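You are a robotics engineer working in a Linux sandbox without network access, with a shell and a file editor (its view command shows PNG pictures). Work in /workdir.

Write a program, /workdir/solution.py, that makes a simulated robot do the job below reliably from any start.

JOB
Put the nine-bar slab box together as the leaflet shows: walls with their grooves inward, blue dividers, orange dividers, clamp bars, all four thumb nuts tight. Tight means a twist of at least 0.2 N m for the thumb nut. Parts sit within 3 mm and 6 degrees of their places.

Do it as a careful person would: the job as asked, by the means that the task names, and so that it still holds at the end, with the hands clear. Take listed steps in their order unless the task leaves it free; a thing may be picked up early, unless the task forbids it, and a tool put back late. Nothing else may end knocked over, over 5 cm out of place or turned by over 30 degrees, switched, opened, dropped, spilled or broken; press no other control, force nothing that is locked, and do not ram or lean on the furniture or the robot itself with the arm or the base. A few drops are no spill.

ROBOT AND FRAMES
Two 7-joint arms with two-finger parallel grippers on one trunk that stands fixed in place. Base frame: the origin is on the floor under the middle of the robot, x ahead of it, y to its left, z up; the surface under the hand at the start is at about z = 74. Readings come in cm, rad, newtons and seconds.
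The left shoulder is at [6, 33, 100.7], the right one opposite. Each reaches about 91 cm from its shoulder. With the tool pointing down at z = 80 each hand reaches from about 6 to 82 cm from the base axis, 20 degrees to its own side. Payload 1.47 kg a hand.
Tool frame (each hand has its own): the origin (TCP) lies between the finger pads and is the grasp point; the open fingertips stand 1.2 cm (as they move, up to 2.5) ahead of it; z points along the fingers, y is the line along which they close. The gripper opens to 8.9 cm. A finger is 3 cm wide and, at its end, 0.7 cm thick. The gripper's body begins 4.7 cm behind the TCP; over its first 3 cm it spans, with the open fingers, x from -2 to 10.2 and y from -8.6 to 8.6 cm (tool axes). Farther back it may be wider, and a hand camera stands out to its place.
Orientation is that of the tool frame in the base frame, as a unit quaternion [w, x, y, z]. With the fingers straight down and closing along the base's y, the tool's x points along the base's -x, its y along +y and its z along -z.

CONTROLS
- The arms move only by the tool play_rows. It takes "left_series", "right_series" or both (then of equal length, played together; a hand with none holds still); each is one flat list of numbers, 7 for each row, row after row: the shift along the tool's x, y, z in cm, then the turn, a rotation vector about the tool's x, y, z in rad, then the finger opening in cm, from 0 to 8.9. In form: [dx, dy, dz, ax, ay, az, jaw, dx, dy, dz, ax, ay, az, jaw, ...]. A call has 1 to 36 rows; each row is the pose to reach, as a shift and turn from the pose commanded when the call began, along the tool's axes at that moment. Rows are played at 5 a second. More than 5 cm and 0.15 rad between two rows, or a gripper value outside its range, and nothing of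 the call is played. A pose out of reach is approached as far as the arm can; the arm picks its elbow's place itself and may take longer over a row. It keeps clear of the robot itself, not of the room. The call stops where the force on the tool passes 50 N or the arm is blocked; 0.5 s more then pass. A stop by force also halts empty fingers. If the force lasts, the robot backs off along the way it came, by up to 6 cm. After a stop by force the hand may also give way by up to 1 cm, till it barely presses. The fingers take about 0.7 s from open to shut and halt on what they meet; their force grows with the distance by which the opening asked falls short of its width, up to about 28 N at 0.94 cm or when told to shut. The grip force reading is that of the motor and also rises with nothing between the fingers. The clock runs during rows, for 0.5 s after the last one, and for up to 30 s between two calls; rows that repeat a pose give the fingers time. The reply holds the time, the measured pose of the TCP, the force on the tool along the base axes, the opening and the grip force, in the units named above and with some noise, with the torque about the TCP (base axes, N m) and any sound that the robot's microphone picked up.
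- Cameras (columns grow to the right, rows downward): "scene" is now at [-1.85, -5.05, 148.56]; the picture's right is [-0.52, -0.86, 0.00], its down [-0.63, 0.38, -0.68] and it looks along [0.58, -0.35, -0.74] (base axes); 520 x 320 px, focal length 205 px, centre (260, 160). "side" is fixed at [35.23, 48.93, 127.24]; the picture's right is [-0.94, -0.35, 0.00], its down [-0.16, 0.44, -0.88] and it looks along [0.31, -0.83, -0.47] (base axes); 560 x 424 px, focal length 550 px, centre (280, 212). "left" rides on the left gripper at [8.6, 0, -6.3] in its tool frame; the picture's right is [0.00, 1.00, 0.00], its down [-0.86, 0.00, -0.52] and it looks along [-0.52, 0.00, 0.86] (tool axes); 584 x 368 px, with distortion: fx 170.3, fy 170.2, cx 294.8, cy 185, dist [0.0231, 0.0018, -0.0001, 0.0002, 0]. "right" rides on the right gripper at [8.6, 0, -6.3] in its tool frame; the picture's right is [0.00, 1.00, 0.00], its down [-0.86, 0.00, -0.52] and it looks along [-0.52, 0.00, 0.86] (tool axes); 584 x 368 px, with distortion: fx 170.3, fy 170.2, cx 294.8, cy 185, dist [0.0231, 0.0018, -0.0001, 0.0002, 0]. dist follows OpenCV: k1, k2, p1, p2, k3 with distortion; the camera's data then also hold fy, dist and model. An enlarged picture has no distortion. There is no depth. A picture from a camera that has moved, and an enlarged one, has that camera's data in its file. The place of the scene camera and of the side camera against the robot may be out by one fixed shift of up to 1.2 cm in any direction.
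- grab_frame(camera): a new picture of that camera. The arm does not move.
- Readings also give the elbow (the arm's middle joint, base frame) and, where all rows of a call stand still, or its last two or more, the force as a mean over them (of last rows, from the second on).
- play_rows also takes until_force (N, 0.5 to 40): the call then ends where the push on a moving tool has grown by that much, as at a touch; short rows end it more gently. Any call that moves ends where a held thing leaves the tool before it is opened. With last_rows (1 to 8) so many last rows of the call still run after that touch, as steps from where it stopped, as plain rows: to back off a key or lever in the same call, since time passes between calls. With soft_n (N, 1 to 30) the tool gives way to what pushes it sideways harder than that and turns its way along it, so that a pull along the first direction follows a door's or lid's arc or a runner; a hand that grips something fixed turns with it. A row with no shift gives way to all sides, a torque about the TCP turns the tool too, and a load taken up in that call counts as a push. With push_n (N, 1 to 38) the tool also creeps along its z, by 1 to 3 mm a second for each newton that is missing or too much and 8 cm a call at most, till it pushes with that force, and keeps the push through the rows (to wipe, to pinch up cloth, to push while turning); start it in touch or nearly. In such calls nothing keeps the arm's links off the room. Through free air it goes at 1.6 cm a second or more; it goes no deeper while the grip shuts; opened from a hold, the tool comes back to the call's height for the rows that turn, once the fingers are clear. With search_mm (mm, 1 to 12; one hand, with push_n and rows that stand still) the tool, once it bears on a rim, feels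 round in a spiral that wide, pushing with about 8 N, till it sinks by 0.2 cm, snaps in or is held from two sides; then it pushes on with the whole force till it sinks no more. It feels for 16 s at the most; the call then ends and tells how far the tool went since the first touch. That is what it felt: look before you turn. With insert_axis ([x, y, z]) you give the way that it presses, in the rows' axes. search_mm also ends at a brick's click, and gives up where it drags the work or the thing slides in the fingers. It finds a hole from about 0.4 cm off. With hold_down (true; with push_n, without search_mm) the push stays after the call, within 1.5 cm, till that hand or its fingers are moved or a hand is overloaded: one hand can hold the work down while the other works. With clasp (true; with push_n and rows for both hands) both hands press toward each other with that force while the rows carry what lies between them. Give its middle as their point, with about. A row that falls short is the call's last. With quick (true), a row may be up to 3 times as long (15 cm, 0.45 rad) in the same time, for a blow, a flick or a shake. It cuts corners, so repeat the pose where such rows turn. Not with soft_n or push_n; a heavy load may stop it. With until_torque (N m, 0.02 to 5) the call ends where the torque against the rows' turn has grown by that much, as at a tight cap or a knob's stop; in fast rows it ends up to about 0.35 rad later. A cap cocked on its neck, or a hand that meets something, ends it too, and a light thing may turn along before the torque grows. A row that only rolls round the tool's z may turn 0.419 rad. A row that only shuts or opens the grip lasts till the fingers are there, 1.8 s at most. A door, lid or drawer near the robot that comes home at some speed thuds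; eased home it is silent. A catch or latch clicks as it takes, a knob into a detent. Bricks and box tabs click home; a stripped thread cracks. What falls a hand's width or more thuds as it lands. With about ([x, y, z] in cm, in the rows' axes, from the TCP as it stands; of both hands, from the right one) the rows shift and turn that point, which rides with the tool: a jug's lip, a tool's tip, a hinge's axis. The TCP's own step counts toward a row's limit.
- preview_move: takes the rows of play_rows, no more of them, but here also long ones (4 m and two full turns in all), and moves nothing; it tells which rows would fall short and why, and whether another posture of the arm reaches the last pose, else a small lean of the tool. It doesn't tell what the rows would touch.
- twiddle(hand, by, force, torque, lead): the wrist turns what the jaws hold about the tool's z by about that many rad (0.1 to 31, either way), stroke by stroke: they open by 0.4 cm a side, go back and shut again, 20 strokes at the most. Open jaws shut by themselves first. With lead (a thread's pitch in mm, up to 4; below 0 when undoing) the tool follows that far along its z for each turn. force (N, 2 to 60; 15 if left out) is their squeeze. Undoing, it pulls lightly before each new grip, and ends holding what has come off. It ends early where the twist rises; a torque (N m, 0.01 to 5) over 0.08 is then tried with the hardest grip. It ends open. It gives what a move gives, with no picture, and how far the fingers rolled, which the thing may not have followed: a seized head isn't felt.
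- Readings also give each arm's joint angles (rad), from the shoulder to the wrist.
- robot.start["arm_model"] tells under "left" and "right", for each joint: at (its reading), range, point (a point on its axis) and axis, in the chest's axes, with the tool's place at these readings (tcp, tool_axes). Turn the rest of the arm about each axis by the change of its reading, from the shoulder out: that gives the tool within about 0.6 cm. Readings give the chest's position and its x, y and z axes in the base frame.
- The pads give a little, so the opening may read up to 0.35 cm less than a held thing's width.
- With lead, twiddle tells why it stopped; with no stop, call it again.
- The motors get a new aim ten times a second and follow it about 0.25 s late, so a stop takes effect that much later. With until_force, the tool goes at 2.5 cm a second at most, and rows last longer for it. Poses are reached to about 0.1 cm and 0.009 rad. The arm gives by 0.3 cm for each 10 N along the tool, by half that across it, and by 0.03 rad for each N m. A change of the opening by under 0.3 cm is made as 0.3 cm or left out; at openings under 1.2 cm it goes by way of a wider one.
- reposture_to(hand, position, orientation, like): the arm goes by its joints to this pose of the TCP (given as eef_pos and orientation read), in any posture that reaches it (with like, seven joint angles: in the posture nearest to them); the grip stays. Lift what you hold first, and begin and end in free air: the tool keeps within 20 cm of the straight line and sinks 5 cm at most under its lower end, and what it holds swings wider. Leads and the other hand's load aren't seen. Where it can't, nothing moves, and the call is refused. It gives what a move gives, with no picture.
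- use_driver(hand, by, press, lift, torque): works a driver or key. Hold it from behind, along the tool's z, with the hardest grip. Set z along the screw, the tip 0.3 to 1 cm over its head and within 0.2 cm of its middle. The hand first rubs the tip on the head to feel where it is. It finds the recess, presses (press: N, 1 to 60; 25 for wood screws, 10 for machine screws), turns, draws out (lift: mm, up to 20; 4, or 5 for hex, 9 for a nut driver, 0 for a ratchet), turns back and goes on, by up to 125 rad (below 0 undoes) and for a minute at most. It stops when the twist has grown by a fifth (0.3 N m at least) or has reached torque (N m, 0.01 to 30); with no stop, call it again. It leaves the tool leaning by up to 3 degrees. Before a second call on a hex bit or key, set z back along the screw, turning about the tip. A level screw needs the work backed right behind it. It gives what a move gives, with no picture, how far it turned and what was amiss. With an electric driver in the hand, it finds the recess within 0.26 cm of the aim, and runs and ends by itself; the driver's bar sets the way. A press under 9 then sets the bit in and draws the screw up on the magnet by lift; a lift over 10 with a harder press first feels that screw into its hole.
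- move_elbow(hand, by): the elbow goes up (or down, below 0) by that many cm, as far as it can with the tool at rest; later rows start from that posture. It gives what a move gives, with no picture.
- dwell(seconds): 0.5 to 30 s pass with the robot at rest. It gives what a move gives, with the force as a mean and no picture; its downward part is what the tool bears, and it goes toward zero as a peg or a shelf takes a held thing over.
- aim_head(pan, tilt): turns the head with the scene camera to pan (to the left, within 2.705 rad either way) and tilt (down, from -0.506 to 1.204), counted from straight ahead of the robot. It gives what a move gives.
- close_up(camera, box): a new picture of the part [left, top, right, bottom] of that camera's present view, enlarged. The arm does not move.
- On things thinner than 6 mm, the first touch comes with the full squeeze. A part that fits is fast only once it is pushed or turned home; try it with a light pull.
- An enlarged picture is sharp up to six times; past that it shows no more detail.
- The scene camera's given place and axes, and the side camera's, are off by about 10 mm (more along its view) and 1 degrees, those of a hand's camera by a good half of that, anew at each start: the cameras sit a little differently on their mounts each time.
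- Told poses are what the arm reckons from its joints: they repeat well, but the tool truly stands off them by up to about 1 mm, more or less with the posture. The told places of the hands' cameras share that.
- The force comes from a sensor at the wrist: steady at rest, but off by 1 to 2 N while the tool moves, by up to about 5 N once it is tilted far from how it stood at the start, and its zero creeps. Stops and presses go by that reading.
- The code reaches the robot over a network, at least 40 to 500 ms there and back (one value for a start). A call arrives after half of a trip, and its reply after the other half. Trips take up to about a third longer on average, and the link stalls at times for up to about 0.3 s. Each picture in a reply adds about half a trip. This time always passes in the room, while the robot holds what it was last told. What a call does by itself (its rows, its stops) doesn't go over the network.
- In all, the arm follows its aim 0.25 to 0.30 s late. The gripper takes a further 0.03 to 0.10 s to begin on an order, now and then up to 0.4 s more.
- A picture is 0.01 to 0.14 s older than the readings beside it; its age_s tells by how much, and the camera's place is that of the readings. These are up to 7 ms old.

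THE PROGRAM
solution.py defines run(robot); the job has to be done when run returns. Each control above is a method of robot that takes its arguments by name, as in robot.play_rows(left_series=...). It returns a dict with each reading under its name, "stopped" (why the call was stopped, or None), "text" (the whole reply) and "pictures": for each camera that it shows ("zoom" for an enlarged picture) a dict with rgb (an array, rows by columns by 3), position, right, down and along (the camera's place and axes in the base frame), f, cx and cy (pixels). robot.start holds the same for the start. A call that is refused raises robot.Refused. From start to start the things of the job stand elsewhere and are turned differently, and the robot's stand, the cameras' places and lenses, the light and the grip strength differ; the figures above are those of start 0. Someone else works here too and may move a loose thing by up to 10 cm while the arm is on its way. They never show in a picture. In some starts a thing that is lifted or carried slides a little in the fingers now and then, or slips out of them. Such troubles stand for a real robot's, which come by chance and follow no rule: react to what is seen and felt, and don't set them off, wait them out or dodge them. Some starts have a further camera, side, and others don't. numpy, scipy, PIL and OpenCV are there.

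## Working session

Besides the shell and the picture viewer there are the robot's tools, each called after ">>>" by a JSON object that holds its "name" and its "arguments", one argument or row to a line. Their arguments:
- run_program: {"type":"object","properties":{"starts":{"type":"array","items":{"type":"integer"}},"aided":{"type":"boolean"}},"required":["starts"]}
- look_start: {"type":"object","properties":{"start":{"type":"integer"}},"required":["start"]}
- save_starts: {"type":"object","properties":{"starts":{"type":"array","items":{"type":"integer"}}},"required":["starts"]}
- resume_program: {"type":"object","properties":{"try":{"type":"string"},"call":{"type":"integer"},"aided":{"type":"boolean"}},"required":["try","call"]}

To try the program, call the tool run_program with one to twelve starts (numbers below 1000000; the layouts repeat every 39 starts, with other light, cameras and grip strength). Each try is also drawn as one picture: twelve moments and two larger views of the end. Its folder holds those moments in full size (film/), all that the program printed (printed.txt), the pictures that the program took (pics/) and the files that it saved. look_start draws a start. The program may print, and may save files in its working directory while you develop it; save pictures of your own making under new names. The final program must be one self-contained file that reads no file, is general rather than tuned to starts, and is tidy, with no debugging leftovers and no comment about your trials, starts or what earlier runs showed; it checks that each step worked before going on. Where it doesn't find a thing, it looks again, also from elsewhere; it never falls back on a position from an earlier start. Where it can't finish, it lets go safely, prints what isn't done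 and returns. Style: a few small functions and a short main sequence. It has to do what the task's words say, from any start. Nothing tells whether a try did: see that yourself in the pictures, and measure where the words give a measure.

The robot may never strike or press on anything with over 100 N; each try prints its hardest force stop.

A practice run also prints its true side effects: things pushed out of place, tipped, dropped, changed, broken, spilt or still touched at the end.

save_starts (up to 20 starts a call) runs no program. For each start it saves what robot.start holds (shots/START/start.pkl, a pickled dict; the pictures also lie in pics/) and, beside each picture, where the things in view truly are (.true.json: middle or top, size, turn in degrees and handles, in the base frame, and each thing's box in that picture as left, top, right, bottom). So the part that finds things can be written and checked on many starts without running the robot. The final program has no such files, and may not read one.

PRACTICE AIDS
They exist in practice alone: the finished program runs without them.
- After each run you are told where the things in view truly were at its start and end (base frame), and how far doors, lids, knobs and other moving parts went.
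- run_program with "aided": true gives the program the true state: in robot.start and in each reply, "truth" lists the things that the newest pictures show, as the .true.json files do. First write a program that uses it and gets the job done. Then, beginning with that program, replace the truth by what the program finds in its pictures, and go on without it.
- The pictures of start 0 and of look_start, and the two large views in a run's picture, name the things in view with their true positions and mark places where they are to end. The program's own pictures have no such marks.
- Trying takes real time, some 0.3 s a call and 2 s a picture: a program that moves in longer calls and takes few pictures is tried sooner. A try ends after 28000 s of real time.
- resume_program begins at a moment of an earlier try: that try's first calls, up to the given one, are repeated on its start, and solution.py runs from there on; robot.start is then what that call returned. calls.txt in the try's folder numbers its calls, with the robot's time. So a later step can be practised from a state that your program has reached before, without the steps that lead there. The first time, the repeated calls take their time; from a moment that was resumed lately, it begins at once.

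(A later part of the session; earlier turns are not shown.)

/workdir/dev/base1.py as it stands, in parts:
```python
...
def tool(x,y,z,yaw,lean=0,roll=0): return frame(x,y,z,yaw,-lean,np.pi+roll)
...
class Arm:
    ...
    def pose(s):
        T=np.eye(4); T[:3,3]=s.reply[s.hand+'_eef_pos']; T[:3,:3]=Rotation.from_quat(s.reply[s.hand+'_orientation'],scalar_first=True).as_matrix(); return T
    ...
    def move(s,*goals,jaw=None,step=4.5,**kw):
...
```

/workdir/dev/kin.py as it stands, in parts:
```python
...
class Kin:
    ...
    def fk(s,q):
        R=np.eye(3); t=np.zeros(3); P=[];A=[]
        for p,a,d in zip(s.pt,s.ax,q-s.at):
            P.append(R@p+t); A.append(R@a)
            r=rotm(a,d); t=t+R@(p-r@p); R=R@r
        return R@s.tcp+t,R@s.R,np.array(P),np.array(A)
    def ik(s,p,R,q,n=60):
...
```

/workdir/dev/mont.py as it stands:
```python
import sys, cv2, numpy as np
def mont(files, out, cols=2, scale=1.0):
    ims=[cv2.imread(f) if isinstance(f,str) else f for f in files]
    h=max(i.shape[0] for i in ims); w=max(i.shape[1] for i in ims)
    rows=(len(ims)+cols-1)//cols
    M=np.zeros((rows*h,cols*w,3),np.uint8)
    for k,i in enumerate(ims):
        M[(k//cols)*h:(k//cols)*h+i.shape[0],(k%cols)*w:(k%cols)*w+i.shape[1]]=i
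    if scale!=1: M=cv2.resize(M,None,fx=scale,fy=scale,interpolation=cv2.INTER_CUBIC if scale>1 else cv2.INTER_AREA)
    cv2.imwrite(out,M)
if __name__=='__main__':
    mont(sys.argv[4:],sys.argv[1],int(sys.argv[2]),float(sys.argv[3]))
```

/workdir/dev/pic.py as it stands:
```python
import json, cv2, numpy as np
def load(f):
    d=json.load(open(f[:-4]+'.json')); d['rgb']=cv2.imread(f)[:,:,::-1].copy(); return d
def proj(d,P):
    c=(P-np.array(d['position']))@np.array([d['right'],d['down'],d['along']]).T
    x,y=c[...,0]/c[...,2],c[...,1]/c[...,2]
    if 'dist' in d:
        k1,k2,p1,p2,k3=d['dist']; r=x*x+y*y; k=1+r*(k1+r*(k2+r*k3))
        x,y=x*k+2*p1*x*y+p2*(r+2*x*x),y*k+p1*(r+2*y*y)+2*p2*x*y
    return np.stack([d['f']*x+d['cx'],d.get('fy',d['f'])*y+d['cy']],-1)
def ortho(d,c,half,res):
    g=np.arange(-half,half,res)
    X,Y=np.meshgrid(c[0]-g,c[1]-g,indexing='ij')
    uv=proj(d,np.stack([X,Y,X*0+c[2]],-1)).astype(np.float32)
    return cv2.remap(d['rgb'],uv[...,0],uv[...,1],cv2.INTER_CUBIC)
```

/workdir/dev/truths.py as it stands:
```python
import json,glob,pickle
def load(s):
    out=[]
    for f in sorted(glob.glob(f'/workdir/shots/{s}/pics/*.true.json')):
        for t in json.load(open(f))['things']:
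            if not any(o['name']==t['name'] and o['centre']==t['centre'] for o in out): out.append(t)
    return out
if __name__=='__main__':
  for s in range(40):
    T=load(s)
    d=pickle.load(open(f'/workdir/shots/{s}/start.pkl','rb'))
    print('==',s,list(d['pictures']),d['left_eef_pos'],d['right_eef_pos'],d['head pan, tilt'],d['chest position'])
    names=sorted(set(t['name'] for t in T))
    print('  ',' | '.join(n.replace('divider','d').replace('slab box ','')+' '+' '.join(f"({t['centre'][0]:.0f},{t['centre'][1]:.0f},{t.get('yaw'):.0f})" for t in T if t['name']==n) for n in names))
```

View /tmp/m.png

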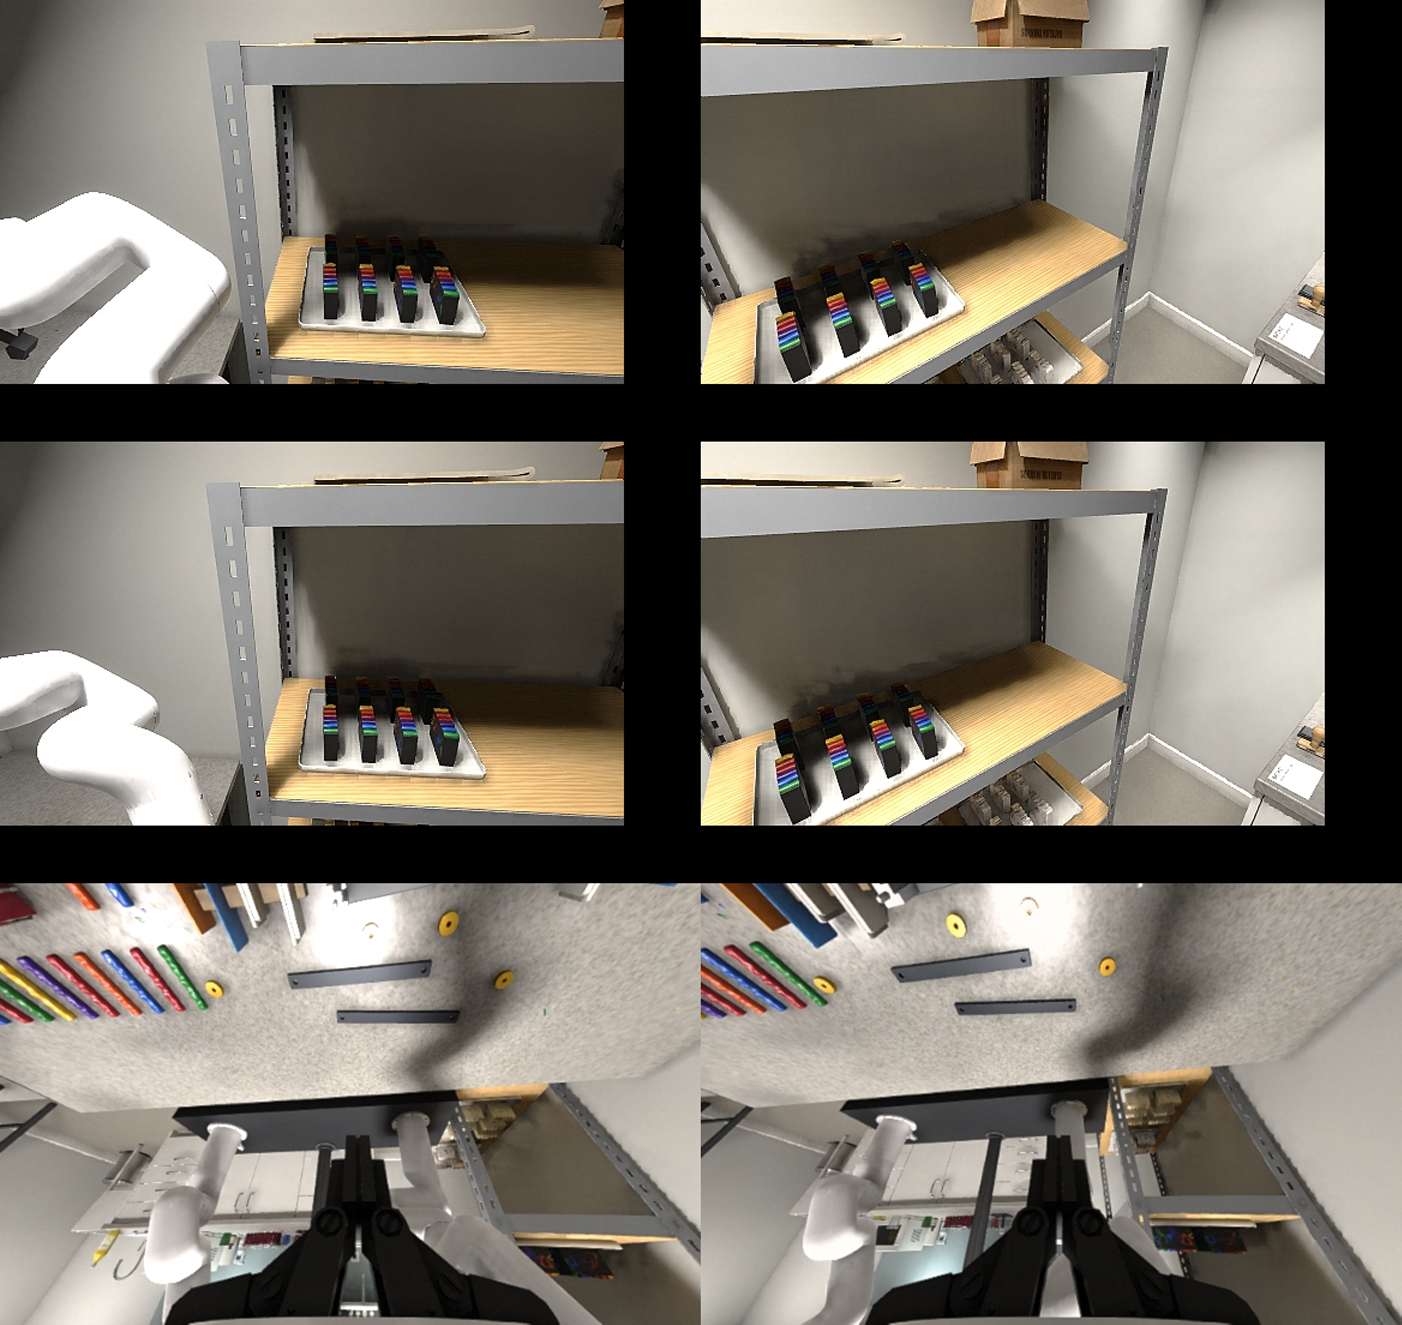

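```bash
cd /workdir; cat > /tmp/a.py <<'EOF'
import sys; sys.path.insert(0,'dev')
import pic, numpy as np, cv2, pickle
from kin import Kin
np.set_printoptions(precision=2,suppress=True,linewidth=200)
def ray(f,u,v):
    d=pic.load('runs/010_start4/pics/'+f+'.png')
    x,y=cv2.undistortPoints(np.array([[[u,v]]],float),np.array([[d['f'],0,d['cx']],[0,d['f'],d['cy']],[0,0,1]]),np.array(d.get('dist',[0.]*5)))[0,0]
    return np.array(d['position']),x*np.array(d['right'])+y*np.array(d['down'])+np.array(d['along'])
def tri(rs,n=2):
    A=0;b=0
    for p,d in rs:
        p=p[:n];d=d[:n]/np.linalg.norm(d[:n]); M=np.eye(n)-np.outer(d,d); A=A+M; b=b+M@p
    return np.linalg.solve(A,b)
print(tri([ray('008_scene',172.5,34),ray('012_right',380,181),ray('012_right',440,339),ray('015_right',343,168),ray('015_right',384,347)]))
print(tri([ray('012_right',380,181),ray('012_right',440,339),ray('015_right',343,168),ray('015_right',384,347)]))
for f,u,v in (('008_scene',172.5,34),('008_scene',200,70),('008_scene',222,298),('008_scene',222,312),('010_scene',388,39),('010_scene',355,205)):
    p,d=ray(f,u,v); print(p+d*(-46-p[1])/d[1])
import truths
for s in range(40):
    T=truths.load(s); print(s,[(t['name'],t['centre'],t['size'],t['yaw']) for t in T if 'rack' in t['name'] or 'shel' in t['name']],end=' ')
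print(set(t['name'] for s in range(40) for t in truths.load(s)))
EOF
python3 /tmp/a.py; python3 dev/mont.py /tmp/m.png 3 0.9 shots/{2,3,25,17,16,33}/pics/000_scene.png
```

```text
[  5.77 -50.56]
[  7.37 -50.  ]
[  3.9  -46.   155.19]
[  0.85 -46.   151.03]
[  0.36 -46.   110.3 ]
[  0.58 -46.   106.47]
[-80.99 -46.   155.88]
[-78.74 -46.   111.01]
0 [] 1 [] 2 [] 3 [] 4 [] 5 [] 6 [] 7 [] 8 [] 9 [] 10 [] 11 [] 12 [] 13 [] 14 [] 15 [] 16 [] 17 [] 18 [] 19 [] 20 [] 21 [] 22 [] 23 [] 24 [] 25 [] 26 [] 27 [] 28 [] 29 [] 30 [] 31 [] 32 [] 33 [] 34 [] 35 [] 36 [] 37 [] 38 [] 39 [] {'orange divider', 'red soap strip', 'long wall', 'short wall', 'blue divider', 'green soap strip', 'thumb nut', 'slab box base', 'clamp bar'}
```

View /tmp/m.png

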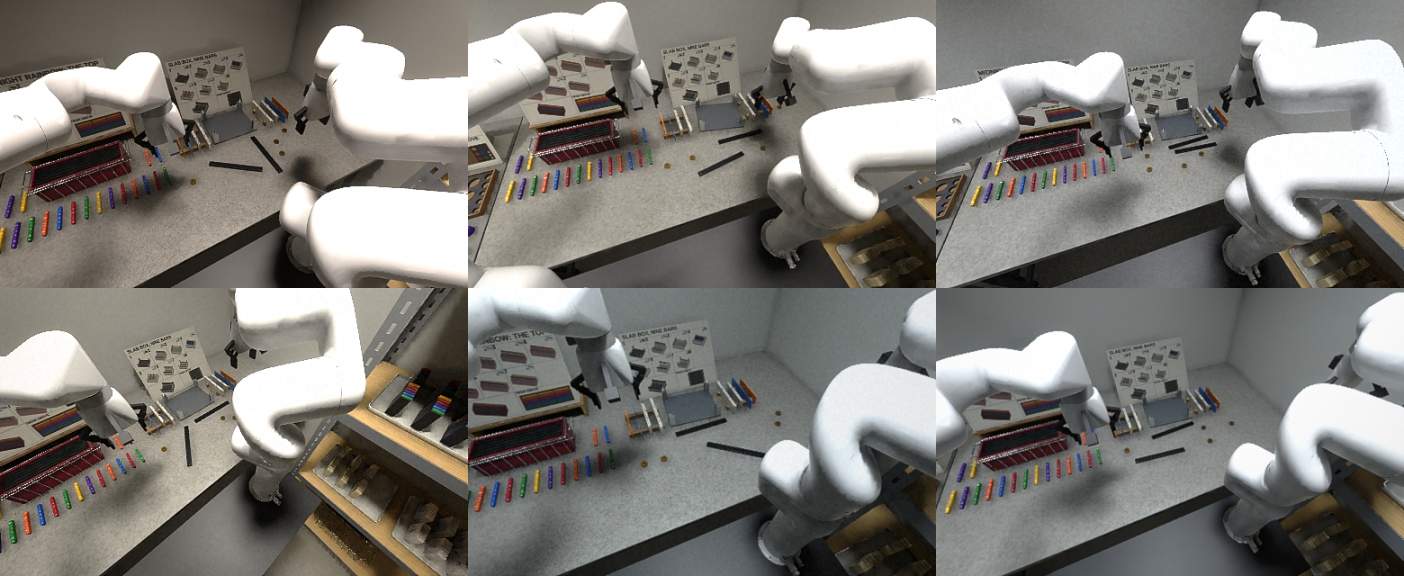

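```bash
cd /workdir; cat > dev/an2.py <<'EOF'
import sys; sys.path.insert(0,'/workdir/dev')
import pickle, numpy as np
from kin import Kin
from base1 import tool
np.set_printoptions(precision=2,suppress=True,linewidth=200)
K=Kin(pickle.load(open('/workdir/shots/4/start.pkl','rb')),'right')
def clear(q,L=11.5,r=4.5):
    p,R,P,A=K.fk(q); E=P[3]-L*A[3]
    dx,dy=E[0]-5,E[1]+49.5
    return (np.hypot(max(dx,0),max(dy,0)) if max(dx,dy)>0 else max(dx,dy))-r,P[3],E
def swivel(q):
    p,R,P,A=K.fk(q); w=P[5]-P[1]; w/=np.linalg.norm(w); e=P[3]-P[1]; l=np.cross([0,0,1],w); l/=np.linalg.norm(l); u=np.cross(w,l)
    return np.degrees(np.arctan2(e@l,e@u))
if __name__=='__main__':
  for tag,h,T,q,e,st,t,txt in pickle.load(open('/workdir/runs/009_start4/rec.pkl','rb')):
    if h=='right' and clear(np.array(q))[0]<2.5: print(t,'leant' in txt,*clear(np.array(q)))
  rng=np.random.default_rng(0)
  for h in (-1.2,-0.8,0.8,1.1,1.3):
    c=np.array([58,-33,90,0.]); T=tool(*c)
    q=np.array([h,0.25/np.cos(h),-h,1.9,0,1,0]); q,ok=K.ik(T[:3,3],T[:3,:3],q); q0=q.copy()
    print('== h',h,q,ok,swivel(q))
    for g in ((68,-10,88,0),(69,0,80,0),(69,-57,80,0),(72,-28,85,90),(50,-45,88,0),(50,-60,88,0),(45,-45,88,90),(45,-45,88,-90),(38,-50,88,0),(38,-50,77,0),(36,-15,88,0),(36,-33,100,0)):
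        q=q0.copy(); g=np.array(g,float); g[3]=np.radians(g[3]); m=99
        for x in np.linspace(c,g,15):
            T=tool(*x); q,ok=K.ik(T[:3,3],T[:3,:3],q); m=min(m,clear(q)[0])
        print(g,q,ok,'sw %.0f minclear %.1f'%(swivel(q),m),clear(q)[1])
EOF
python3 dev/an2.py
```

```text
5.0 False 2.3663049545952424 [  9.72 -31.86 130.19] [  7.6  -43.14 130.9 ]
6.3 False 2.2160840488262927 [ 10.82 -33.08 130.06] [  9.48 -44.5  130.25]
69.1 False 0.05383997693247711 [  6.09 -33.6  130.44] [  6.16 -45.1  130.21]
70.5 False -1.2261958905108088 [ -0.15 -34.75 129.75] [  0.07 -46.23 129.1 ]
72.0 False -0.10959405487645046 [  6.21 -33.81 130.43] [  6.3  -45.31 130.12]
86.5 False 2.114119291317638 [  7.07 -33.48 130.42] [  9.56 -44.71 130.15]
87.9 False -0.47121531748298384 [  3.02 -35.46 130.19] [  7.23 -46.15 129.73]
90.0 True -0.4965443609930871 [  2.34 -34.76 130.17] [  6.07 -45.64 129.98]
92.3 True -0.6190430422088156 [  0.6  -34.26 129.92] [  2.39 -45.62 129.76]
93.8 True -0.766441019063322 [  0.07 -34.42 129.81] [ -1.6  -45.77 128.91]
95.9 True 0.4825773101275601 [  0.97 -33.33 130.01] [ -1.62 -44.52 129.44]
97.2 False 0.0777316468635112 [  6.66 -33.53 130.43] [  5.1  -44.92 130.27]
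== h -1.2 [-0.9   0.4   1.    1.93 -0.4   1.02  0.28] True -20.28616621196888
[ 68. -10.  88.   0.] [-0.11  0.9   0.8   1.18 -0.62  1.3   0.65] True sw -35 minclear 9.4 [ 31.59 -31.96 115.9 ]
[69.  0. 80.  0.] [ 0.22  1.21  0.7   0.76 -0.67  1.32  0.7 ] True sw -37 minclear 9.4 [ 33.46 -23.45 107.15]
[ 69. -57.  80.   0.] [-0.76  1.02  0.69  1.16 -0.63  1.16 -0.08] True sw -33 minclear 9.4 [ 27.94 -49.3  112.53]
[ 72.   -28.    85.     1.57] [-0.48  1.03  0.99  1.2  -0.83  1.32 -1.12] True sw -46 minclear 9.4 [ 31.68 -41.31 113.28]
[ 50. -45.  88.   0.] [-1.34  0.14  1.09  2.23 -0.17  0.86 -0.14] True sw -8 minclear -0.3 [ 12.07 -38.34 129.33]
[ 50. -60.  88.   0.] [-1.38  0.39  0.91  1.98 -0.37  0.95 -0.29] True sw -18 minclear -2.2 [ 12.7  -46.04 126.59]
[ 45.   -45.    88.     1.57] [-2.02  0.44  1.77  2.37 -0.55  0.94 -1.45] True sw -26 minclear -6.2 [  5.67 -45.66 127.62]
[ 45.   -45.    88.    -1.57] [-1.18 -0.13  0.87  2.4   0.14  0.83  1.17] True sw 6 minclear 1.3 [  9.57 -31.06 130.17]
[ 38. -50.  88.   0.] [-1.32 -0.34  0.83  2.55  0.33  0.86 -0.75] True sw 16 minclear 1.4 [  8.18 -25.76 129.47]
[ 38. -50.  77.   0.] [-1.52  0.13  0.99  2.64 -0.26  0.45 -0.3 ] True sw -6 minclear -4.3 [ 10.76 -39.47 129.35]
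[ 36. -15.  88.   0.] [-0.57 -0.58  1.08  2.56  0.62  0.98  0.05] True sw 32 minclear 5.3 [ -3.27 -21.56 126.54]
[ 36. -33. 100.   0.] [-0.86 -0.81  0.65  2.47  0.46  1.4  -0.47] True sw 39 minclear 3.5 [ -3.54 -16.92 123.83]
== h -0.8 [-0.67  0.3   0.73  1.94 -0.24  0.98  0.17] True -12.082804612086107
[ 68. -10.  88.   0.] [-0.03  0.85  0.63  1.19 -0.49  1.25  0.59] True sw -27 minclear 8.9 [ 30.87 -30.54 116.89]
[69.  0. 80.  0.] [ 0.26  1.18  0.56  0.77 -0.54  1.29  0.66] True sw -29 minclear 8.9 [ 33.09 -22.83 107.74]
[ 69. -57.  80.   0.] [-0.66  0.96  0.49  1.17 -0.44  1.11 -0.15] True sw -23 minclear 8.9 [ 28.61 -47.38 113.69]
[ 72.   -28.    85.     1.57] [-0.4   0.95  0.81  1.21 -0.67  1.25 -1.18] True sw -36 minclear 8.9 [ 31.35 -39.66 114.83]
[ 50. -45.  88.   0.] [-0.93  0.08  0.67  2.23 -0.07  0.85 -0.21] True sw -3 minclear 0.6 [ 12.57 -36.32 129.53]
[ 50. -60.  88.   0.] [-1.07  0.29  0.56  1.99 -0.19  0.92 -0.41] True sw -9 minclear -0.7 [ 14.53 -42.76 127.49]
[ 45.   -45.    88.     1.57] [-1.04 -0.11  0.74  2.4   0.1   0.83 -1.95] True sw 5 minclear 1.3 [  9.37 -31.74 130.23]
[ 45.   -45.    88.    -1.57] [-0.85 -0.1   0.55  2.4   0.07  0.82  1.22] True sw 3 minclear 1.1 [  9.14 -32.41 130.28]
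[ 38. -50.  88.   0.] [-0.99 -0.27  0.49  2.55  0.17  0.83 -0.62] True sw 8 minclear 1.5 [  6.31 -28.93 130.16]
[ 38. -50.  77.   0.] [-1.07  0.08  0.56  2.64 -0.1   0.43 -0.41] True sw -2 minclear -2.3 [ 11.77 -37.63 129.52]
[ 36. -15.  88.   0.] [-0.38 -0.44  0.91  2.58  0.45  0.9   0.19] True sw 22 minclear 5.5 [ -1.44 -25.58 128.52]
[ 36. -33. 100.   0.] [-0.65 -0.72  0.51  2.48  0.33  1.33 -0.33] True sw 28 minclear 3.5 [ -5.09 -21.44 125.75]
== h 0.8 [ 0.67  0.3  -0.73  1.94  0.24  0.98 -0.17] True 12.114570100099618
[ 68. -10.  88.   0.] [ 0.68  0.82 -0.53  1.19  0.4   1.23  0.16] True sw 22 minclear 11.8 [ 26.73 -19.64 117.37]
[69.  0. 80.  0.] [ 0.66  1.16 -0.45  0.78  0.43  1.27  0.34] True sw 24 minclear 11.8 [ 30.05 -17.08 108.1 ]
[ 69. -57.  80.   0.] [-0.02  0.98 -0.58  1.17  0.53  1.13 -0.61] True sw 27 minclear 11.8 [ 32.8  -36.45 113.22]
[ 72.   -28.    85.     1.57] [ 0.28  0.81 -0.32  1.24  0.26  1.14 -1.62] True sw 14 minclear 11.8 [ 30.13 -27.7  117.32]
[ 50. -45.  88.   0.] [ 0.59  0.1  -0.86  2.23  0.1   0.85 -0.34] True sw 5 minclear 3.4 [ 13.55 -32.79 129.48]
[ 50. -60.  88.   0.] [ 0.23  0.36 -0.85  1.98  0.34  0.94 -0.79] True sw 16 minclear 6.6 [ 20.22 -33.71 126.83]
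[ 45.   -45.    88.     1.57] [ 0.51 -0.12 -0.81  2.4  -0.12  0.83 -1.78] True sw -5 minclear -2.2 [  7.99 -36.23 130.21]
[ 45.   -45.    88.    -1.57] [ 0.7  -0.15 -0.98  2.4  -0.17  0.83  1.4 ] True sw -8 minclear -3.3 [  7.69 -37.3  130.09]
[ 38. -50.  88.   0.] [ 0.43 -0.38 -0.91  2.54 -0.39  0.88 -0.19] True sw -18 minclear -5.0 [  0.7  -40.02 129.11]
[ 38. -50.  77.   0.] [ 0.46  0.12 -0.92  2.64  0.22  0.44 -0.65] True sw 5 minclear 1.9 [ 13.78 -33.78 129.41]
[ 36. -15.  88.   0.] [ 0.99 -0.31 -0.45  2.59 -0.18  0.83  0.68] True sw -8 minclear 2.2 [  5.55 -37.95 130.03]
[ 36. -33. 100.   0.] [ 0.65 -0.72 -0.51  2.48 -0.33  1.33  0.33] True sw -27 minclear -10.1 [ -5.09 -44.57 125.76]
== h 1.1 [ 0.85  0.37 -0.94  1.94  0.35  1.01 -0.25] True 17.868235324040693
[ 68. -10.  88.   0.] [ 0.77  0.87 -0.69  1.18  0.54  1.27  0.1 ] True sw 30 minclear 13.5 [ 26.31 -18.09 116.55]
[69.  0. 80.  0.] [ 0.71  1.19 -0.6   0.77  0.57  1.3   0.3 ] True sw 32 minclear 13.5 [ 29.71 -16.35 107.58]
[ 69. -57.  80.   0.] [ 0.04  1.02 -0.69  1.16  0.64  1.16 -0.65] True sw 33 minclear 13.5 [ 33.25 -35.35 112.47]
[ 72.   -28.    85.     1.57] [ 0.37  0.83 -0.46  1.23  0.37  1.16 -1.68] True sw 19 minclear 13.5 [ 30.07 -26.25 116.87]
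[ 50. -45.  88.   0.] [ 0.82  0.15 -1.11  2.23  0.18  0.86 -0.4 ] True sw 8 minclear 4.8 [ 13.98 -31.33 129.31]
[ 50. -60.  88.   0.] [ 0.35  0.43 -0.99  1.97  0.43  0.97 -0.85] True sw 21 minclear 8.8 [ 21.34 -32.1  126.18]
[ 45.   -45.    88.     1.57] [ 0.73 -0.16 -1.02  2.4  -0.18  0.83 -1.73] True sw -8 minclear -3.5 [  7.61 -37.56 130.05]
[ 45.   -45.    88.    -1.57] [ 1.55  0.28 -1.88  2.39  0.35  0.87  1.01] True sw 16 minclear 2.7 [ 11.14 -26.65 129.3 ]
[ 38. -50.  88.   0.] [ 0.59 -0.47 -1.06  2.53 -0.52  0.92 -0.08] True sw -25 minclear -7.6 [ -0.54 -42.97 127.95]
[ 38. -50.  77.   0.] [ 0.65  0.16 -1.09  2.63  0.33  0.46 -0.73] True sw 8 minclear 3.3 [ 14.49 -32.37 129.21]
[ 36. -15.  88.   0.] [ 1.23 -0.36 -0.69  2.59 -0.3   0.85  0.77] True sw -14 minclear 2.9 [  7.01 -40.15 129.56]
[ 36. -33. 100.   0.] [ 0.81 -0.79 -0.62  2.47 -0.43  1.38  0.43] True sw -36 minclear -9.9 [ -3.98 -47.96 124.39]
== h 1.3 [ 0.96  0.45 -1.08  1.93  0.46  1.04 -0.32] True 23.663772900377552
[ 68. -10.  88.   0.] [ 0.82  0.91 -0.81  1.18  0.63  1.3   0.06] True sw 36 minclear 15.4 [ 26.05 -16.99 115.8 ]
[69.  0. 80.  0.] [ 0.75  1.22 -0.7   0.76  0.68  1.32  0.27] True sw 37 minclear 15.4 [ 29.49 -15.87 107.14]
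[ 69. -57.  80.   0.] [ 0.08  1.06 -0.78  1.15  0.72  1.19 -0.69] True sw 38 minclear 15.4 [ 33.57 -34.61 111.85]
[ 72.   -28.    85.     1.57] [ 0.42  0.86 -0.56  1.23  0.45  1.18 -1.72] True sw 24 minclear 15.4 [ 30.05 -25.21 116.42]
[ 50. -45.  88.   0.] [ 1.    0.24 -1.3   2.22  0.3   0.88 -0.49] True sw 14 minclear 7.4 [ 14.78 -28.78 128.81]
[ 50. -60.  88.   0.] [ 0.42  0.48 -1.08  1.97  0.51  1.   -0.91] True sw 25 minclear 10.6 [ 22.29 -30.8  125.51]
[ 45.   -45.    88.     1.57] [ 0.9  -0.22 -1.18  2.39 -0.27  0.85 -1.66] True sw -12 minclear -5.3 [  7.11 -39.45 129.72]
[ 45.   -45.    88.    -1.57] [ 1.38  0.53 -1.75  2.36  0.64  0.99  0.78] True sw 32 minclear 12.7 [ 13.81 -20.17 126.38]
[ 38. -50.  88.   0.] [ 1.73  0.38 -2.23  2.54  0.39  0.88 -0.79] True sw 18 minclear 2.7 [  8.89 -24.62 129.09]
[ 38. -50.  77.   0.] [ 0.77  0.22 -1.19  2.62  0.45  0.48 -0.81] True sw 11 minclear 5.6 [ 15.26 -30.81 128.89]
[ 36. -15.  88.   0.] [ 1.4  -0.42 -0.85  2.58 -0.4   0.88  0.86] True sw -19 minclear 3.9 [  8.45 -42.22 128.88]
[ 36. -33. 100.   0.] [ 0.92 -0.84 -0.68  2.46 -0.5   1.42  0.5 ] True sw -42 minclear -8.4 [ -3.   -50.27 123.19]
```

```bash
cd /workdir; cat > dev/an3.py <<'EOF'
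from an2 import *
def setsw(q,T,s):
    for i in range(200):
        e=s-swivel(q)
        if abs(e)<1: break
        p0,R0,P,A=K.fk(q); J=np.vstack([np.cross(A,p0-P).T,30*A.T]); n=np.linalg.svd(J)[2][-1]
        n*=np.sign((swivel(q+0.01*n)-swivel(q))*e)
        q,ok=K.ik(T[:3,3],T[:3,:3],q+0.05*n)
    return q
for lo,hi in ((25,40),(32,45),(40,50)):
    rng=np.random.default_rng(0)
    c=np.array([58,-33,90,0.]); T=tool(*c); q,ok=K.ik(T[:3,3],T[:3,:3],np.array([1,0.5,-1,1.9,0,1,0])); Q=[];M=[];n=0
    for k in range(150):
        g=np.array([rng.uniform(34,70),rng.uniform(-58,0),88,rng.uniform(-1.6,1.6)])
        if not lo-3<swivel(q)<hi+5: q=setsw(q,T,(lo+hi)/2); n+=1
        m=99; s0=swivel(q)
        for x in np.linspace(c,g,15):
            T=tool(*x); q,ok=K.ik(T[:3,3],T[:3,:3],q); m=min(m,clear(q)[0]); Q.append(np.r_[q,swivel(q),clear(q)[1]])
        M.append(m)
        if m<4: print(c,g,s0,m)
        c=g
    print(lo,hi,'fix',n,np.sort(M)[:5]); print(np.min(Q,0)); print(np.max(Q,0))
EOF
cd dev; python3 an3.py
```

```text
[42.62 -7.16 88.   -1.41] [ 46.1  -49.28  88.    -0.16] 33.0203661995784 -0.18173143576994377
[36.38 -9.2  88.   -1.39] [ 46.4  -33.04  88.     1.49] 32.96309164981534 2.9514145494802086
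[ 65.97 -44.9   88.    -1.2 ] [ 44.38 -24.    88.     0.17] 33.45974893991002 2.0759800940682407
[ 34.36 -36.83  88.    -1.35] [ 57.49 -42.12  88.     0.65] 33.02678332258342 1.453295855051758
[51.6  -1.37 88.    0.88] [ 45.12 -42.35  88.     1.16] 27.638341053168936 -5.244892915104314
[ 40.75 -18.99  88.    -0.98] [ 54.8  -23.07  88.     1.48] -0.627752122384823 2.87761134661166
[ 40.38 -35.49  88.    -1.4 ] [ 60.13 -52.91  88.    -0.34] 32.18971270880807 -0.8488588156194212
[61.57 -4.91 88.   -1.19] [ 36.65 -53.92  88.     1.18] 32.558716716439264 -12.16363443401228
[ 67.97 -46.44  88.     0.04] [ 34.86 -48.52  88.     1.23] 30.002461804241527 -6.222445333164302
[ 38.92 -39.87  88.     0.69] [ 66.44 -38.18  88.    -0.84] 22.210041439161998 1.328694287484959
[ 60.94 -52.97  88.    -0.24] [ 48.28 -46.27  88.     1.4 ] 24.643868499771838 1.0808882637774628
[ 69.67 -42.65  88.     1.06] [ 40.23 -23.99  88.     1.47] 32.378642912432106 -0.16005613088742798
25 40 fix 95 [-12.16  -6.22  -5.24  -0.85  -0.18]
[ -2.86  -1.2   -3.09   0.9   -0.81   0.82  -2.38 -46.04  -6.96 -52.33 109.59]
[  3.09   1.1    3.09   2.76   1.15   1.55   2.21  69.65  31.38  -7.62 130.44]
[ 38.47 -19.1   88.     0.47] [ 56.15 -35.75  88.     1.59] 35.78415478549257 3.8723029670381397
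[42.62 -7.16 88.   -1.41] [ 46.1  -49.28  88.    -0.16] 38.01329321004988 -0.15609220553540837
[36.38 -9.2  88.   -1.39] [ 46.4  -33.04  88.     1.49] 38.01208525535697 3.2025929129406476
[ 34.36 -36.83  88.    -1.35] [ 57.49 -42.12  88.     0.65] 38.79816481363756 1.2453992934064404
[ 67.98 -50.64  88.     1.17] [ 36.14 -35.92  88.    -0.22] -3.2155466115697187 0.743744805966208
[ 54.8  -23.07  88.     1.48] [ 36.6  -29.    88.     0.78] -3.5458869596671296 2.3327271691727285
[61.57 -4.91 88.   -1.19] [ 36.65 -53.92  88.     1.18] 38.25437117805536 -14.26484874864235
[ 67.97 -46.44  88.     0.04] [ 34.86 -48.52  88.     1.23] 40.787529694785334 3.749883593226274
[ 60.94 -52.97  88.    -0.24] [ 48.28 -46.27  88.     1.4 ] 29.092482013997145 1.2740341377211726
[ 69.67 -42.65  88.     1.06] [ 40.23 -23.99  88.     1.47] 36.55147750861893 0.624302736629172
32 45 fix 90 [-14.26  -0.16   0.62   0.74   1.25]
[ -2.39  -1.2   -3.09   0.9   -0.9    0.82  -2.45 -50.63  -7.11 -51.74 109.24]
[  3.09   1.22   2.33   2.75   1.2    1.57   1.9   74.03  31.63  -6.3  130.43]
[42.62 -7.16 88.   -1.41] [ 46.1  -49.28  88.    -0.16] 44.28230932541015 -0.06540902329490006
[36.38 -9.2  88.   -1.39] [ 46.4  -33.04  88.     1.49] 45.34013976598928 3.664402085270819
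[ 34.36 -36.83  88.    -1.35] [ 57.49 -42.12  88.     0.65] 45.67947417182973 0.16774454902984726
[ 67.98 -50.64  88.     1.17] [ 36.14 -35.92  88.    -0.22] -3.2155466115697555 0.7437448059662195
40 50 fix 96 [-0.07  0.17  0.74  3.66  5.07]
[  0.12  -0.76  -3.05   0.89  -0.77   0.82  -2.51 -41.43  -7.06 -47.33 108.85]
[  3.05   1.26  -0.49   2.74   1.24   1.59   1.9   78.12  31.93  -5.31 130.43]
```

```bash
cd /workdir; cat > solution.py <<'EOF'
import sys; sys.path.insert(0,'/workdir/dev')
import numpy as np, pickle
from base1 import Arm, tool, up, frame, Rotation
from an2 import K, swivel, clear
def setsw(q,T,s):
    for i in range(200):
        e=s-swivel(q)
        if abs(e)<1: break
        p0,R0,P,A=K.fk(q); J=np.vstack([np.cross(A,p0-P).T,30*A.T]); n=np.linalg.svd(J)[2][-1]
        n*=np.sign((swivel(q+0.01*n)-swivel(q))*e)
        q,ok=K.ik(T[:3,3],T[:3,:3],q+0.05*n)
    return q
def run(robot):
    f=open('log.txt','w')
    def log(s,tag):
        q=np.array(s.reply[s.hand+'_joint angles'])
        extra=[x for x in s.reply['text'].split('\n') if not x.startswith(('left_','right_','chest','head','clock','right joints','left joints','stops so','hardest'))]
        print(tag,s.reply['clock'],s.pose[:3,3],q,'sw %.0f cl %.1f'%(swivel(q),clear(q)[0]),s.reply[s.hand+'_elbow'],extra,file=f,flush=True)
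    Arm.log=log
    R=Arm(robot,'right'); L=Arm(robot,'left'); rad=np.radians
    L.move(tool(35,50,108,rad(120)),jaw=0) if L.pose[1,3]>33 else L.move(tool(35,50,108,rad(-90)),jaw=0)
    R.move(tool(44,-24,104,rad(-150)),jaw=0)
    def repost(x,y,z,psi,sw):
        T=tool(x,y,z,rad(psi)); az=np.arctan2(y+33,x-6); r=np.hypot(x-6,y+33); h=np.interp(r,[30,40,52,65],[2.1,1.5,1,0.7])
        q,ok=K.ik(T[:3,3],T[:3,:3],np.array([az+h,0.6,-h,2,0.5,1,az-rad(psi)])); q=setsw(q,T,sw); print('like',q,file=f)
        try: R.reply=robot.reposture_to(hand='right',position=T[:3,3].tolist(),orientation=Rotation.from_matrix(T[:3,:3]).as_quat(scalar_first=True).tolist(),like=[float(v) for v in q]); R.aim=T; R.log('repost')
        except robot.Refused as e: print('refused',e,file=f)
    for p in ((58,-25,100,-90,25),(60,-30,90,0,25),(60,-30,90,0,40),(50,-20,90,0,25),(42,-15,90,0,25),(36,-15,90,90,25),(50,-20,90,90,25),(62,-33,90,0,25)): repost(*p)
    for by in (-1,-1,-2,1,1,-0.5):
        R.reply=robot.move_elbow(hand='right',by=by); R.log(f'elbow {by}')
EOF
```

```text
(no output)
```

>>> {"name": "run_program", "arguments": {
  "starts": [4],
  "aided": true
}}

```text
start 4: the program ran to its end; ended at 31 s after 16 calls; force stops 0; side effects: none; picture: runs/011_start4/film.png
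truly, at the start (base frame, cm): slab box base middle [71.6, -27.6, 78.1], turned -87.0 degrees; long wall middle [68.9, -11.7, 77.1], turned 0.0 degrees; long wall middle [68.9, -45.1, 77.1], turned -180.0 degrees; short wall middle [68.9, -7.4, 77.1], turned 0.0 degrees; short wall middle [68.9, -49.4, 77.1], turned -180.0 degrees; blue divider middle [68.9, -3.4, 77.1], turned 0.0 degrees; blue divider middle [68.9, -53.4, 77.1], turned -180.0 degrees; orange divider middle [68.9, 0.1, 77.1], turned 0.0 degrees; orange divider middle [68.9, -56.9, 77.1], turned -180.0 degrees; clamp bar middle [45.1, -26.0, 74.5], turned -96.0 degrees; clamp bar middle [53.1, -19.1, 74.5], turned -91.0 degrees; thumb nut middle [53.4, 5.8, 74.6], turned 66.0 degrees; thumb nut middle [58.1, -21.4, 74.6], turned -94.0 degrees; thumb nut middle [58.2, -32.1, 74.6], turned -155.0 degrees; thumb nut middle [49.9, -43.1, 74.6], turned -103.0 degrees; green soap strip middle [54.9, 40.3, 74.7], turned -1.0 degrees
truly, at the end (base frame, cm): slab box base middle [71.6, -27.6, 78.1], turned -87.0 degrees; long wall middle [68.9, -11.7, 77.1], turned 0.0 degrees; long wall middle [68.9, -45.1, 77.1], turned -180.0 degrees; short wall middle [68.9, -7.4, 77.1], turned 0.0 degrees; short wall middle [68.9, -49.4, 77.1], turned -180.0 degrees; blue divider middle [68.9, -3.4, 77.1], turned 0.0 degrees; blue divider middle [68.9, -53.4, 77.1], turned -180.0 degrees; orange divider middle [68.9, 0.1, 77.1], turned 0.0 degrees; orange divider middle [68.9, -56.9, 77.1], turned -180.0 degrees; clamp bar middle [45.1, -26.0, 74.5], turned -96.0 degrees; clamp bar middle [53.1, -19.1, 74.5], turned -91.0 degrees; thumb nut middle [53.4, 5.8, 74.6], turned 66.0 degrees; thumb nut middle [58.1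, -21.4, 74.6], turned -94.0 degrees; thumb nut middle [58.2, -32.1, 74.6], turned -155.0 degrees; thumb nut middle [49.9, -43.1, 74.6], turned -103.0 degrees; slab box leaflet middle [93.0, -28.4, 87.3], turned -90.0 degrees
```

```bash
cd /workdir; cat runs/011_start4/log.txt
```

```text
move 2.4 [ 34.97  49.99 108.  ] [-1.02 -0.53  0.36  2.17  0.18  1.47  1.38] sw 16 cl 13.3 [2.1, 23.11, 128.49] []
move 4.3 [ 43.96 -24.03 103.96] [-0.73 -0.47  0.79  2.13  0.33  1.36  2.55] sw 25 cl 10.5 [1.2, -23.61, 128.51] []
like [ 1.19  0.4  -1.23  1.72  0.39  1.3   1.45]
repost 7.6 [ 58.03 -25.   100.04] [ 1.17  0.38 -1.2   1.73  0.36  1.28  1.47] sw 23 cl 14.0 [15.39, -23.29, 127.31] []
like [ 0.91  0.5  -1.    1.84  0.47  1.07 -0.26]
repost 10.6 [ 60.05 -30.    89.98] [ 0.87  0.47 -0.94  1.84  0.43  1.06 -0.23] sw 22 cl 16.5 [19.6, -23.51, 125.41] []
like [ 1.08  0.7  -1.27  1.81  0.73  1.19 -0.42]
repost 12.0 [ 60.   -30.04  89.98] [ 1.05  0.66 -1.22  1.82  0.67  1.16 -0.39] sw 37 cl 21.2 [19.9, -18.59, 122.78] []
like [ 1.7   0.42 -1.51  2.17  0.5   1.01 -0.09]
repost 13.9 [ 49.98 -19.96  89.98] [ 1.7   0.44 -1.51  2.17  0.52  1.01 -0.1 ] sw 27 cl 16.2 [9.61, -19.7, 127.1] []
like [ 2.32  0.42 -1.91  2.37  0.48  0.98  0.09]
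repost 15.6 [ 41.96 -15.    90.03] [ 2.29  0.46 -1.89  2.37  0.52  0.99  0.06] sw 27 cl 14.1 [2.19, -21.11, 127.7] []
like [ 2.74  0.51 -2.24  2.54  0.47  0.98 -1.41]
repost 18.4 [ 36.   -15.03  90.  ] [ 2.69  0.54 -2.19  2.54  0.52  1.   -1.45] sw 28 cl 11.7 [-3.39, -23.71, 127.39] []
like [ 1.7   0.42 -1.51  2.17  0.5   1.01 -1.66]
repost 20.6 [ 50.01 -20.02  89.98] [ 1.68  0.38 -1.48  2.17  0.45  0.99 -1.62] sw 23 cl 14.6 [10.0, -21.3, 127.81] []
like [ 0.75  0.53 -0.9   1.75  0.46  1.09 -0.3 ]
repost 23.2 [ 61.95 -33.03  89.98] [ 0.72  0.51 -0.85  1.75  0.43  1.08 -0.29] sw 23 cl 16.8 [21.62, -24.7, 124.6] []
elbow -1 24.5 [ 61.94 -32.99  90.01] [ 0.79  0.56 -0.96  1.75  0.51  1.11 -0.34] sw 27 cl 18.0 [21.79, -23.2, 124.02] []
elbow -1 25.8 [ 62.04 -32.98  90.03] [ 0.86  0.62 -1.07  1.74  0.6   1.15 -0.39] sw 32 cl 19.7 [22.01, -21.49, 122.99] []
elbow -2 27.1 [ 62.04 -32.95  90.05] [ 0.94  0.74 -1.21  1.72  0.73  1.22 -0.47] sw 41 cl 22.6 [22.41, -18.88, 121.1] []
elbow 1 28.4 [ 62.02 -32.96  90.04] [ 0.92  0.7  -1.17  1.72  0.69  1.2  -0.44] sw 38 cl 21.7 [22.29, -19.6, 121.69] []
elbow 1 29.6 [ 62.03 -32.97  90.04] [ 0.9   0.67 -1.13  1.73  0.65  1.18 -0.42] sw 36 cl 20.9 [22.21, -20.29, 122.22] []
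elbow -0.5 30.8 [ 62.03 -32.97  90.04] [ 0.9   0.67 -1.13  1.73  0.66  1.18 -0.42] sw 36 cl 20.9 [22.21, -20.29, 122.22] []
```

```bash
cd /workdir; cat > dev/data.py <<'EOF'
import json,glob,numpy as np, pic
def run(name):
    d=f'/workdir/runs/{name}'
    rec=json.load(open(d+'/rec.json'))
    fs=sorted([f for f in glob.glob(d+'/pics/*.png') if '/000_' not in f],key=lambda f:int(f.split('/')[-1].split('_')[0]))
    for r,f in zip(rec,fs): r['file']=f; r['tool']=np.array(r['tool'])
    return rec[:len(fs)]
STARTS=[0,2,3,4,5,6,8,9,10,11,12,25]
EOF
cd dev; python3 -c "
import data,mont
for s in data.STARTS: print(s,len(data.run(f'008_start{s}')),end='; ')
r=data.run('008_start12')
print([(i,x['tag']) for i,x in enumerate(r) if x['tag'].split()[0] in('hover','survey','calib')])
mont.mont([r[i]['file'] for i in range(6)],'/tmp/m.png',2,1.2)
"
```

```text
0 143; 2 146; 3 137; 4 55; 5 42; 6 35; 8 170; 9 140; 10 152; 11 16; 12 154; 25 162; [(0, 'survey'), (1, 'survey'), (2, 'survey'), (3, 'survey'), (4, 'survey'), (5, 'survey'), (6, 'calib'), (7, 'calib'), (8, 'calib'), (9, 'calib'), (14, 'hover clamp bar'), (22, 'hover clamp bar'), (31, 'hover long wall'), (40, 'hover long wall'), (49, 'hover short wall'), (58, 'hover short wall'), (67, 'hover blue divider'), (76, 'hover blue divider'), (85, 'hover orange divider'), (94, 'hover orange divider'), (103, 'hover clamp bar'), (112, 'hover clamp bar'), (121, 'hover thumb nut'), (130, 'hover thumb nut'), (139, 'hover thumb nut'), (148, 'hover thumb nut')]
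```

View /tmp/m.png

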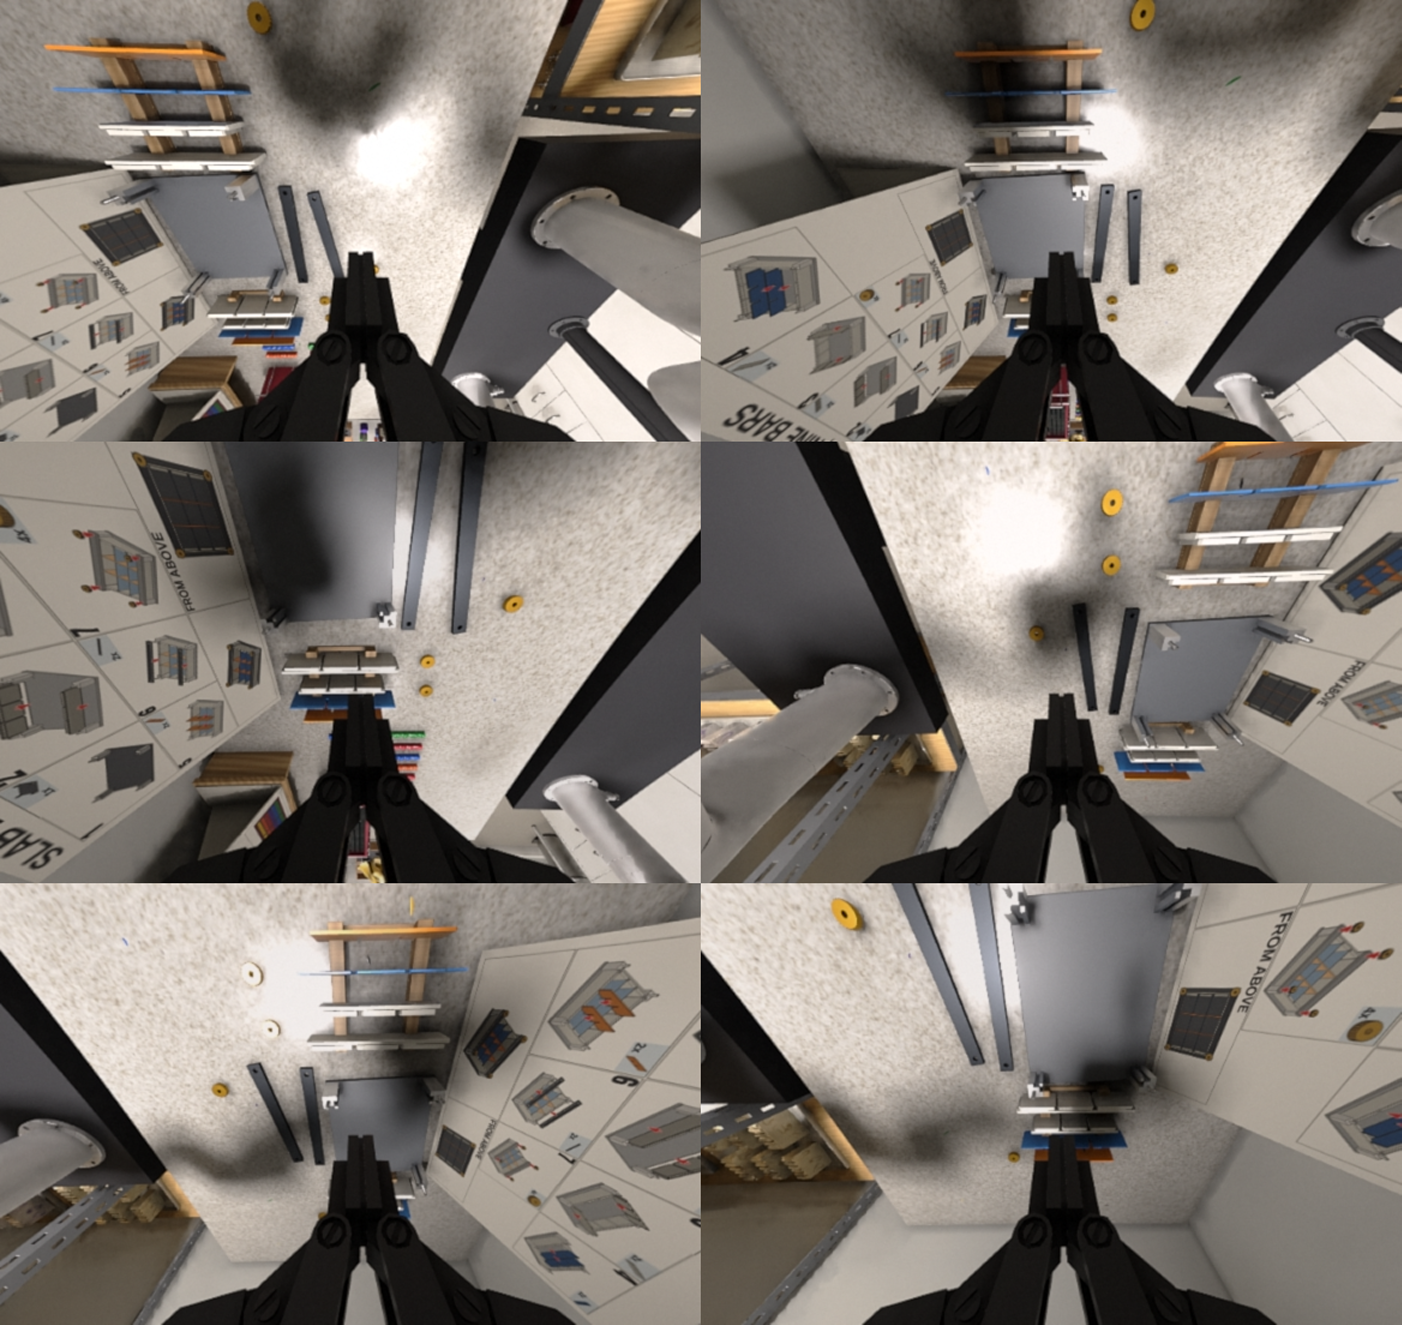

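```bash
cd /workdir/dev; python3 -c "
import data,mont
r=data.run('008_start12')
mont.mont([r[i]['file'] for i in (31,49,76,94,112,130)],'/tmp/m.png',2,1.2)
"
```

```text
(no output)
```

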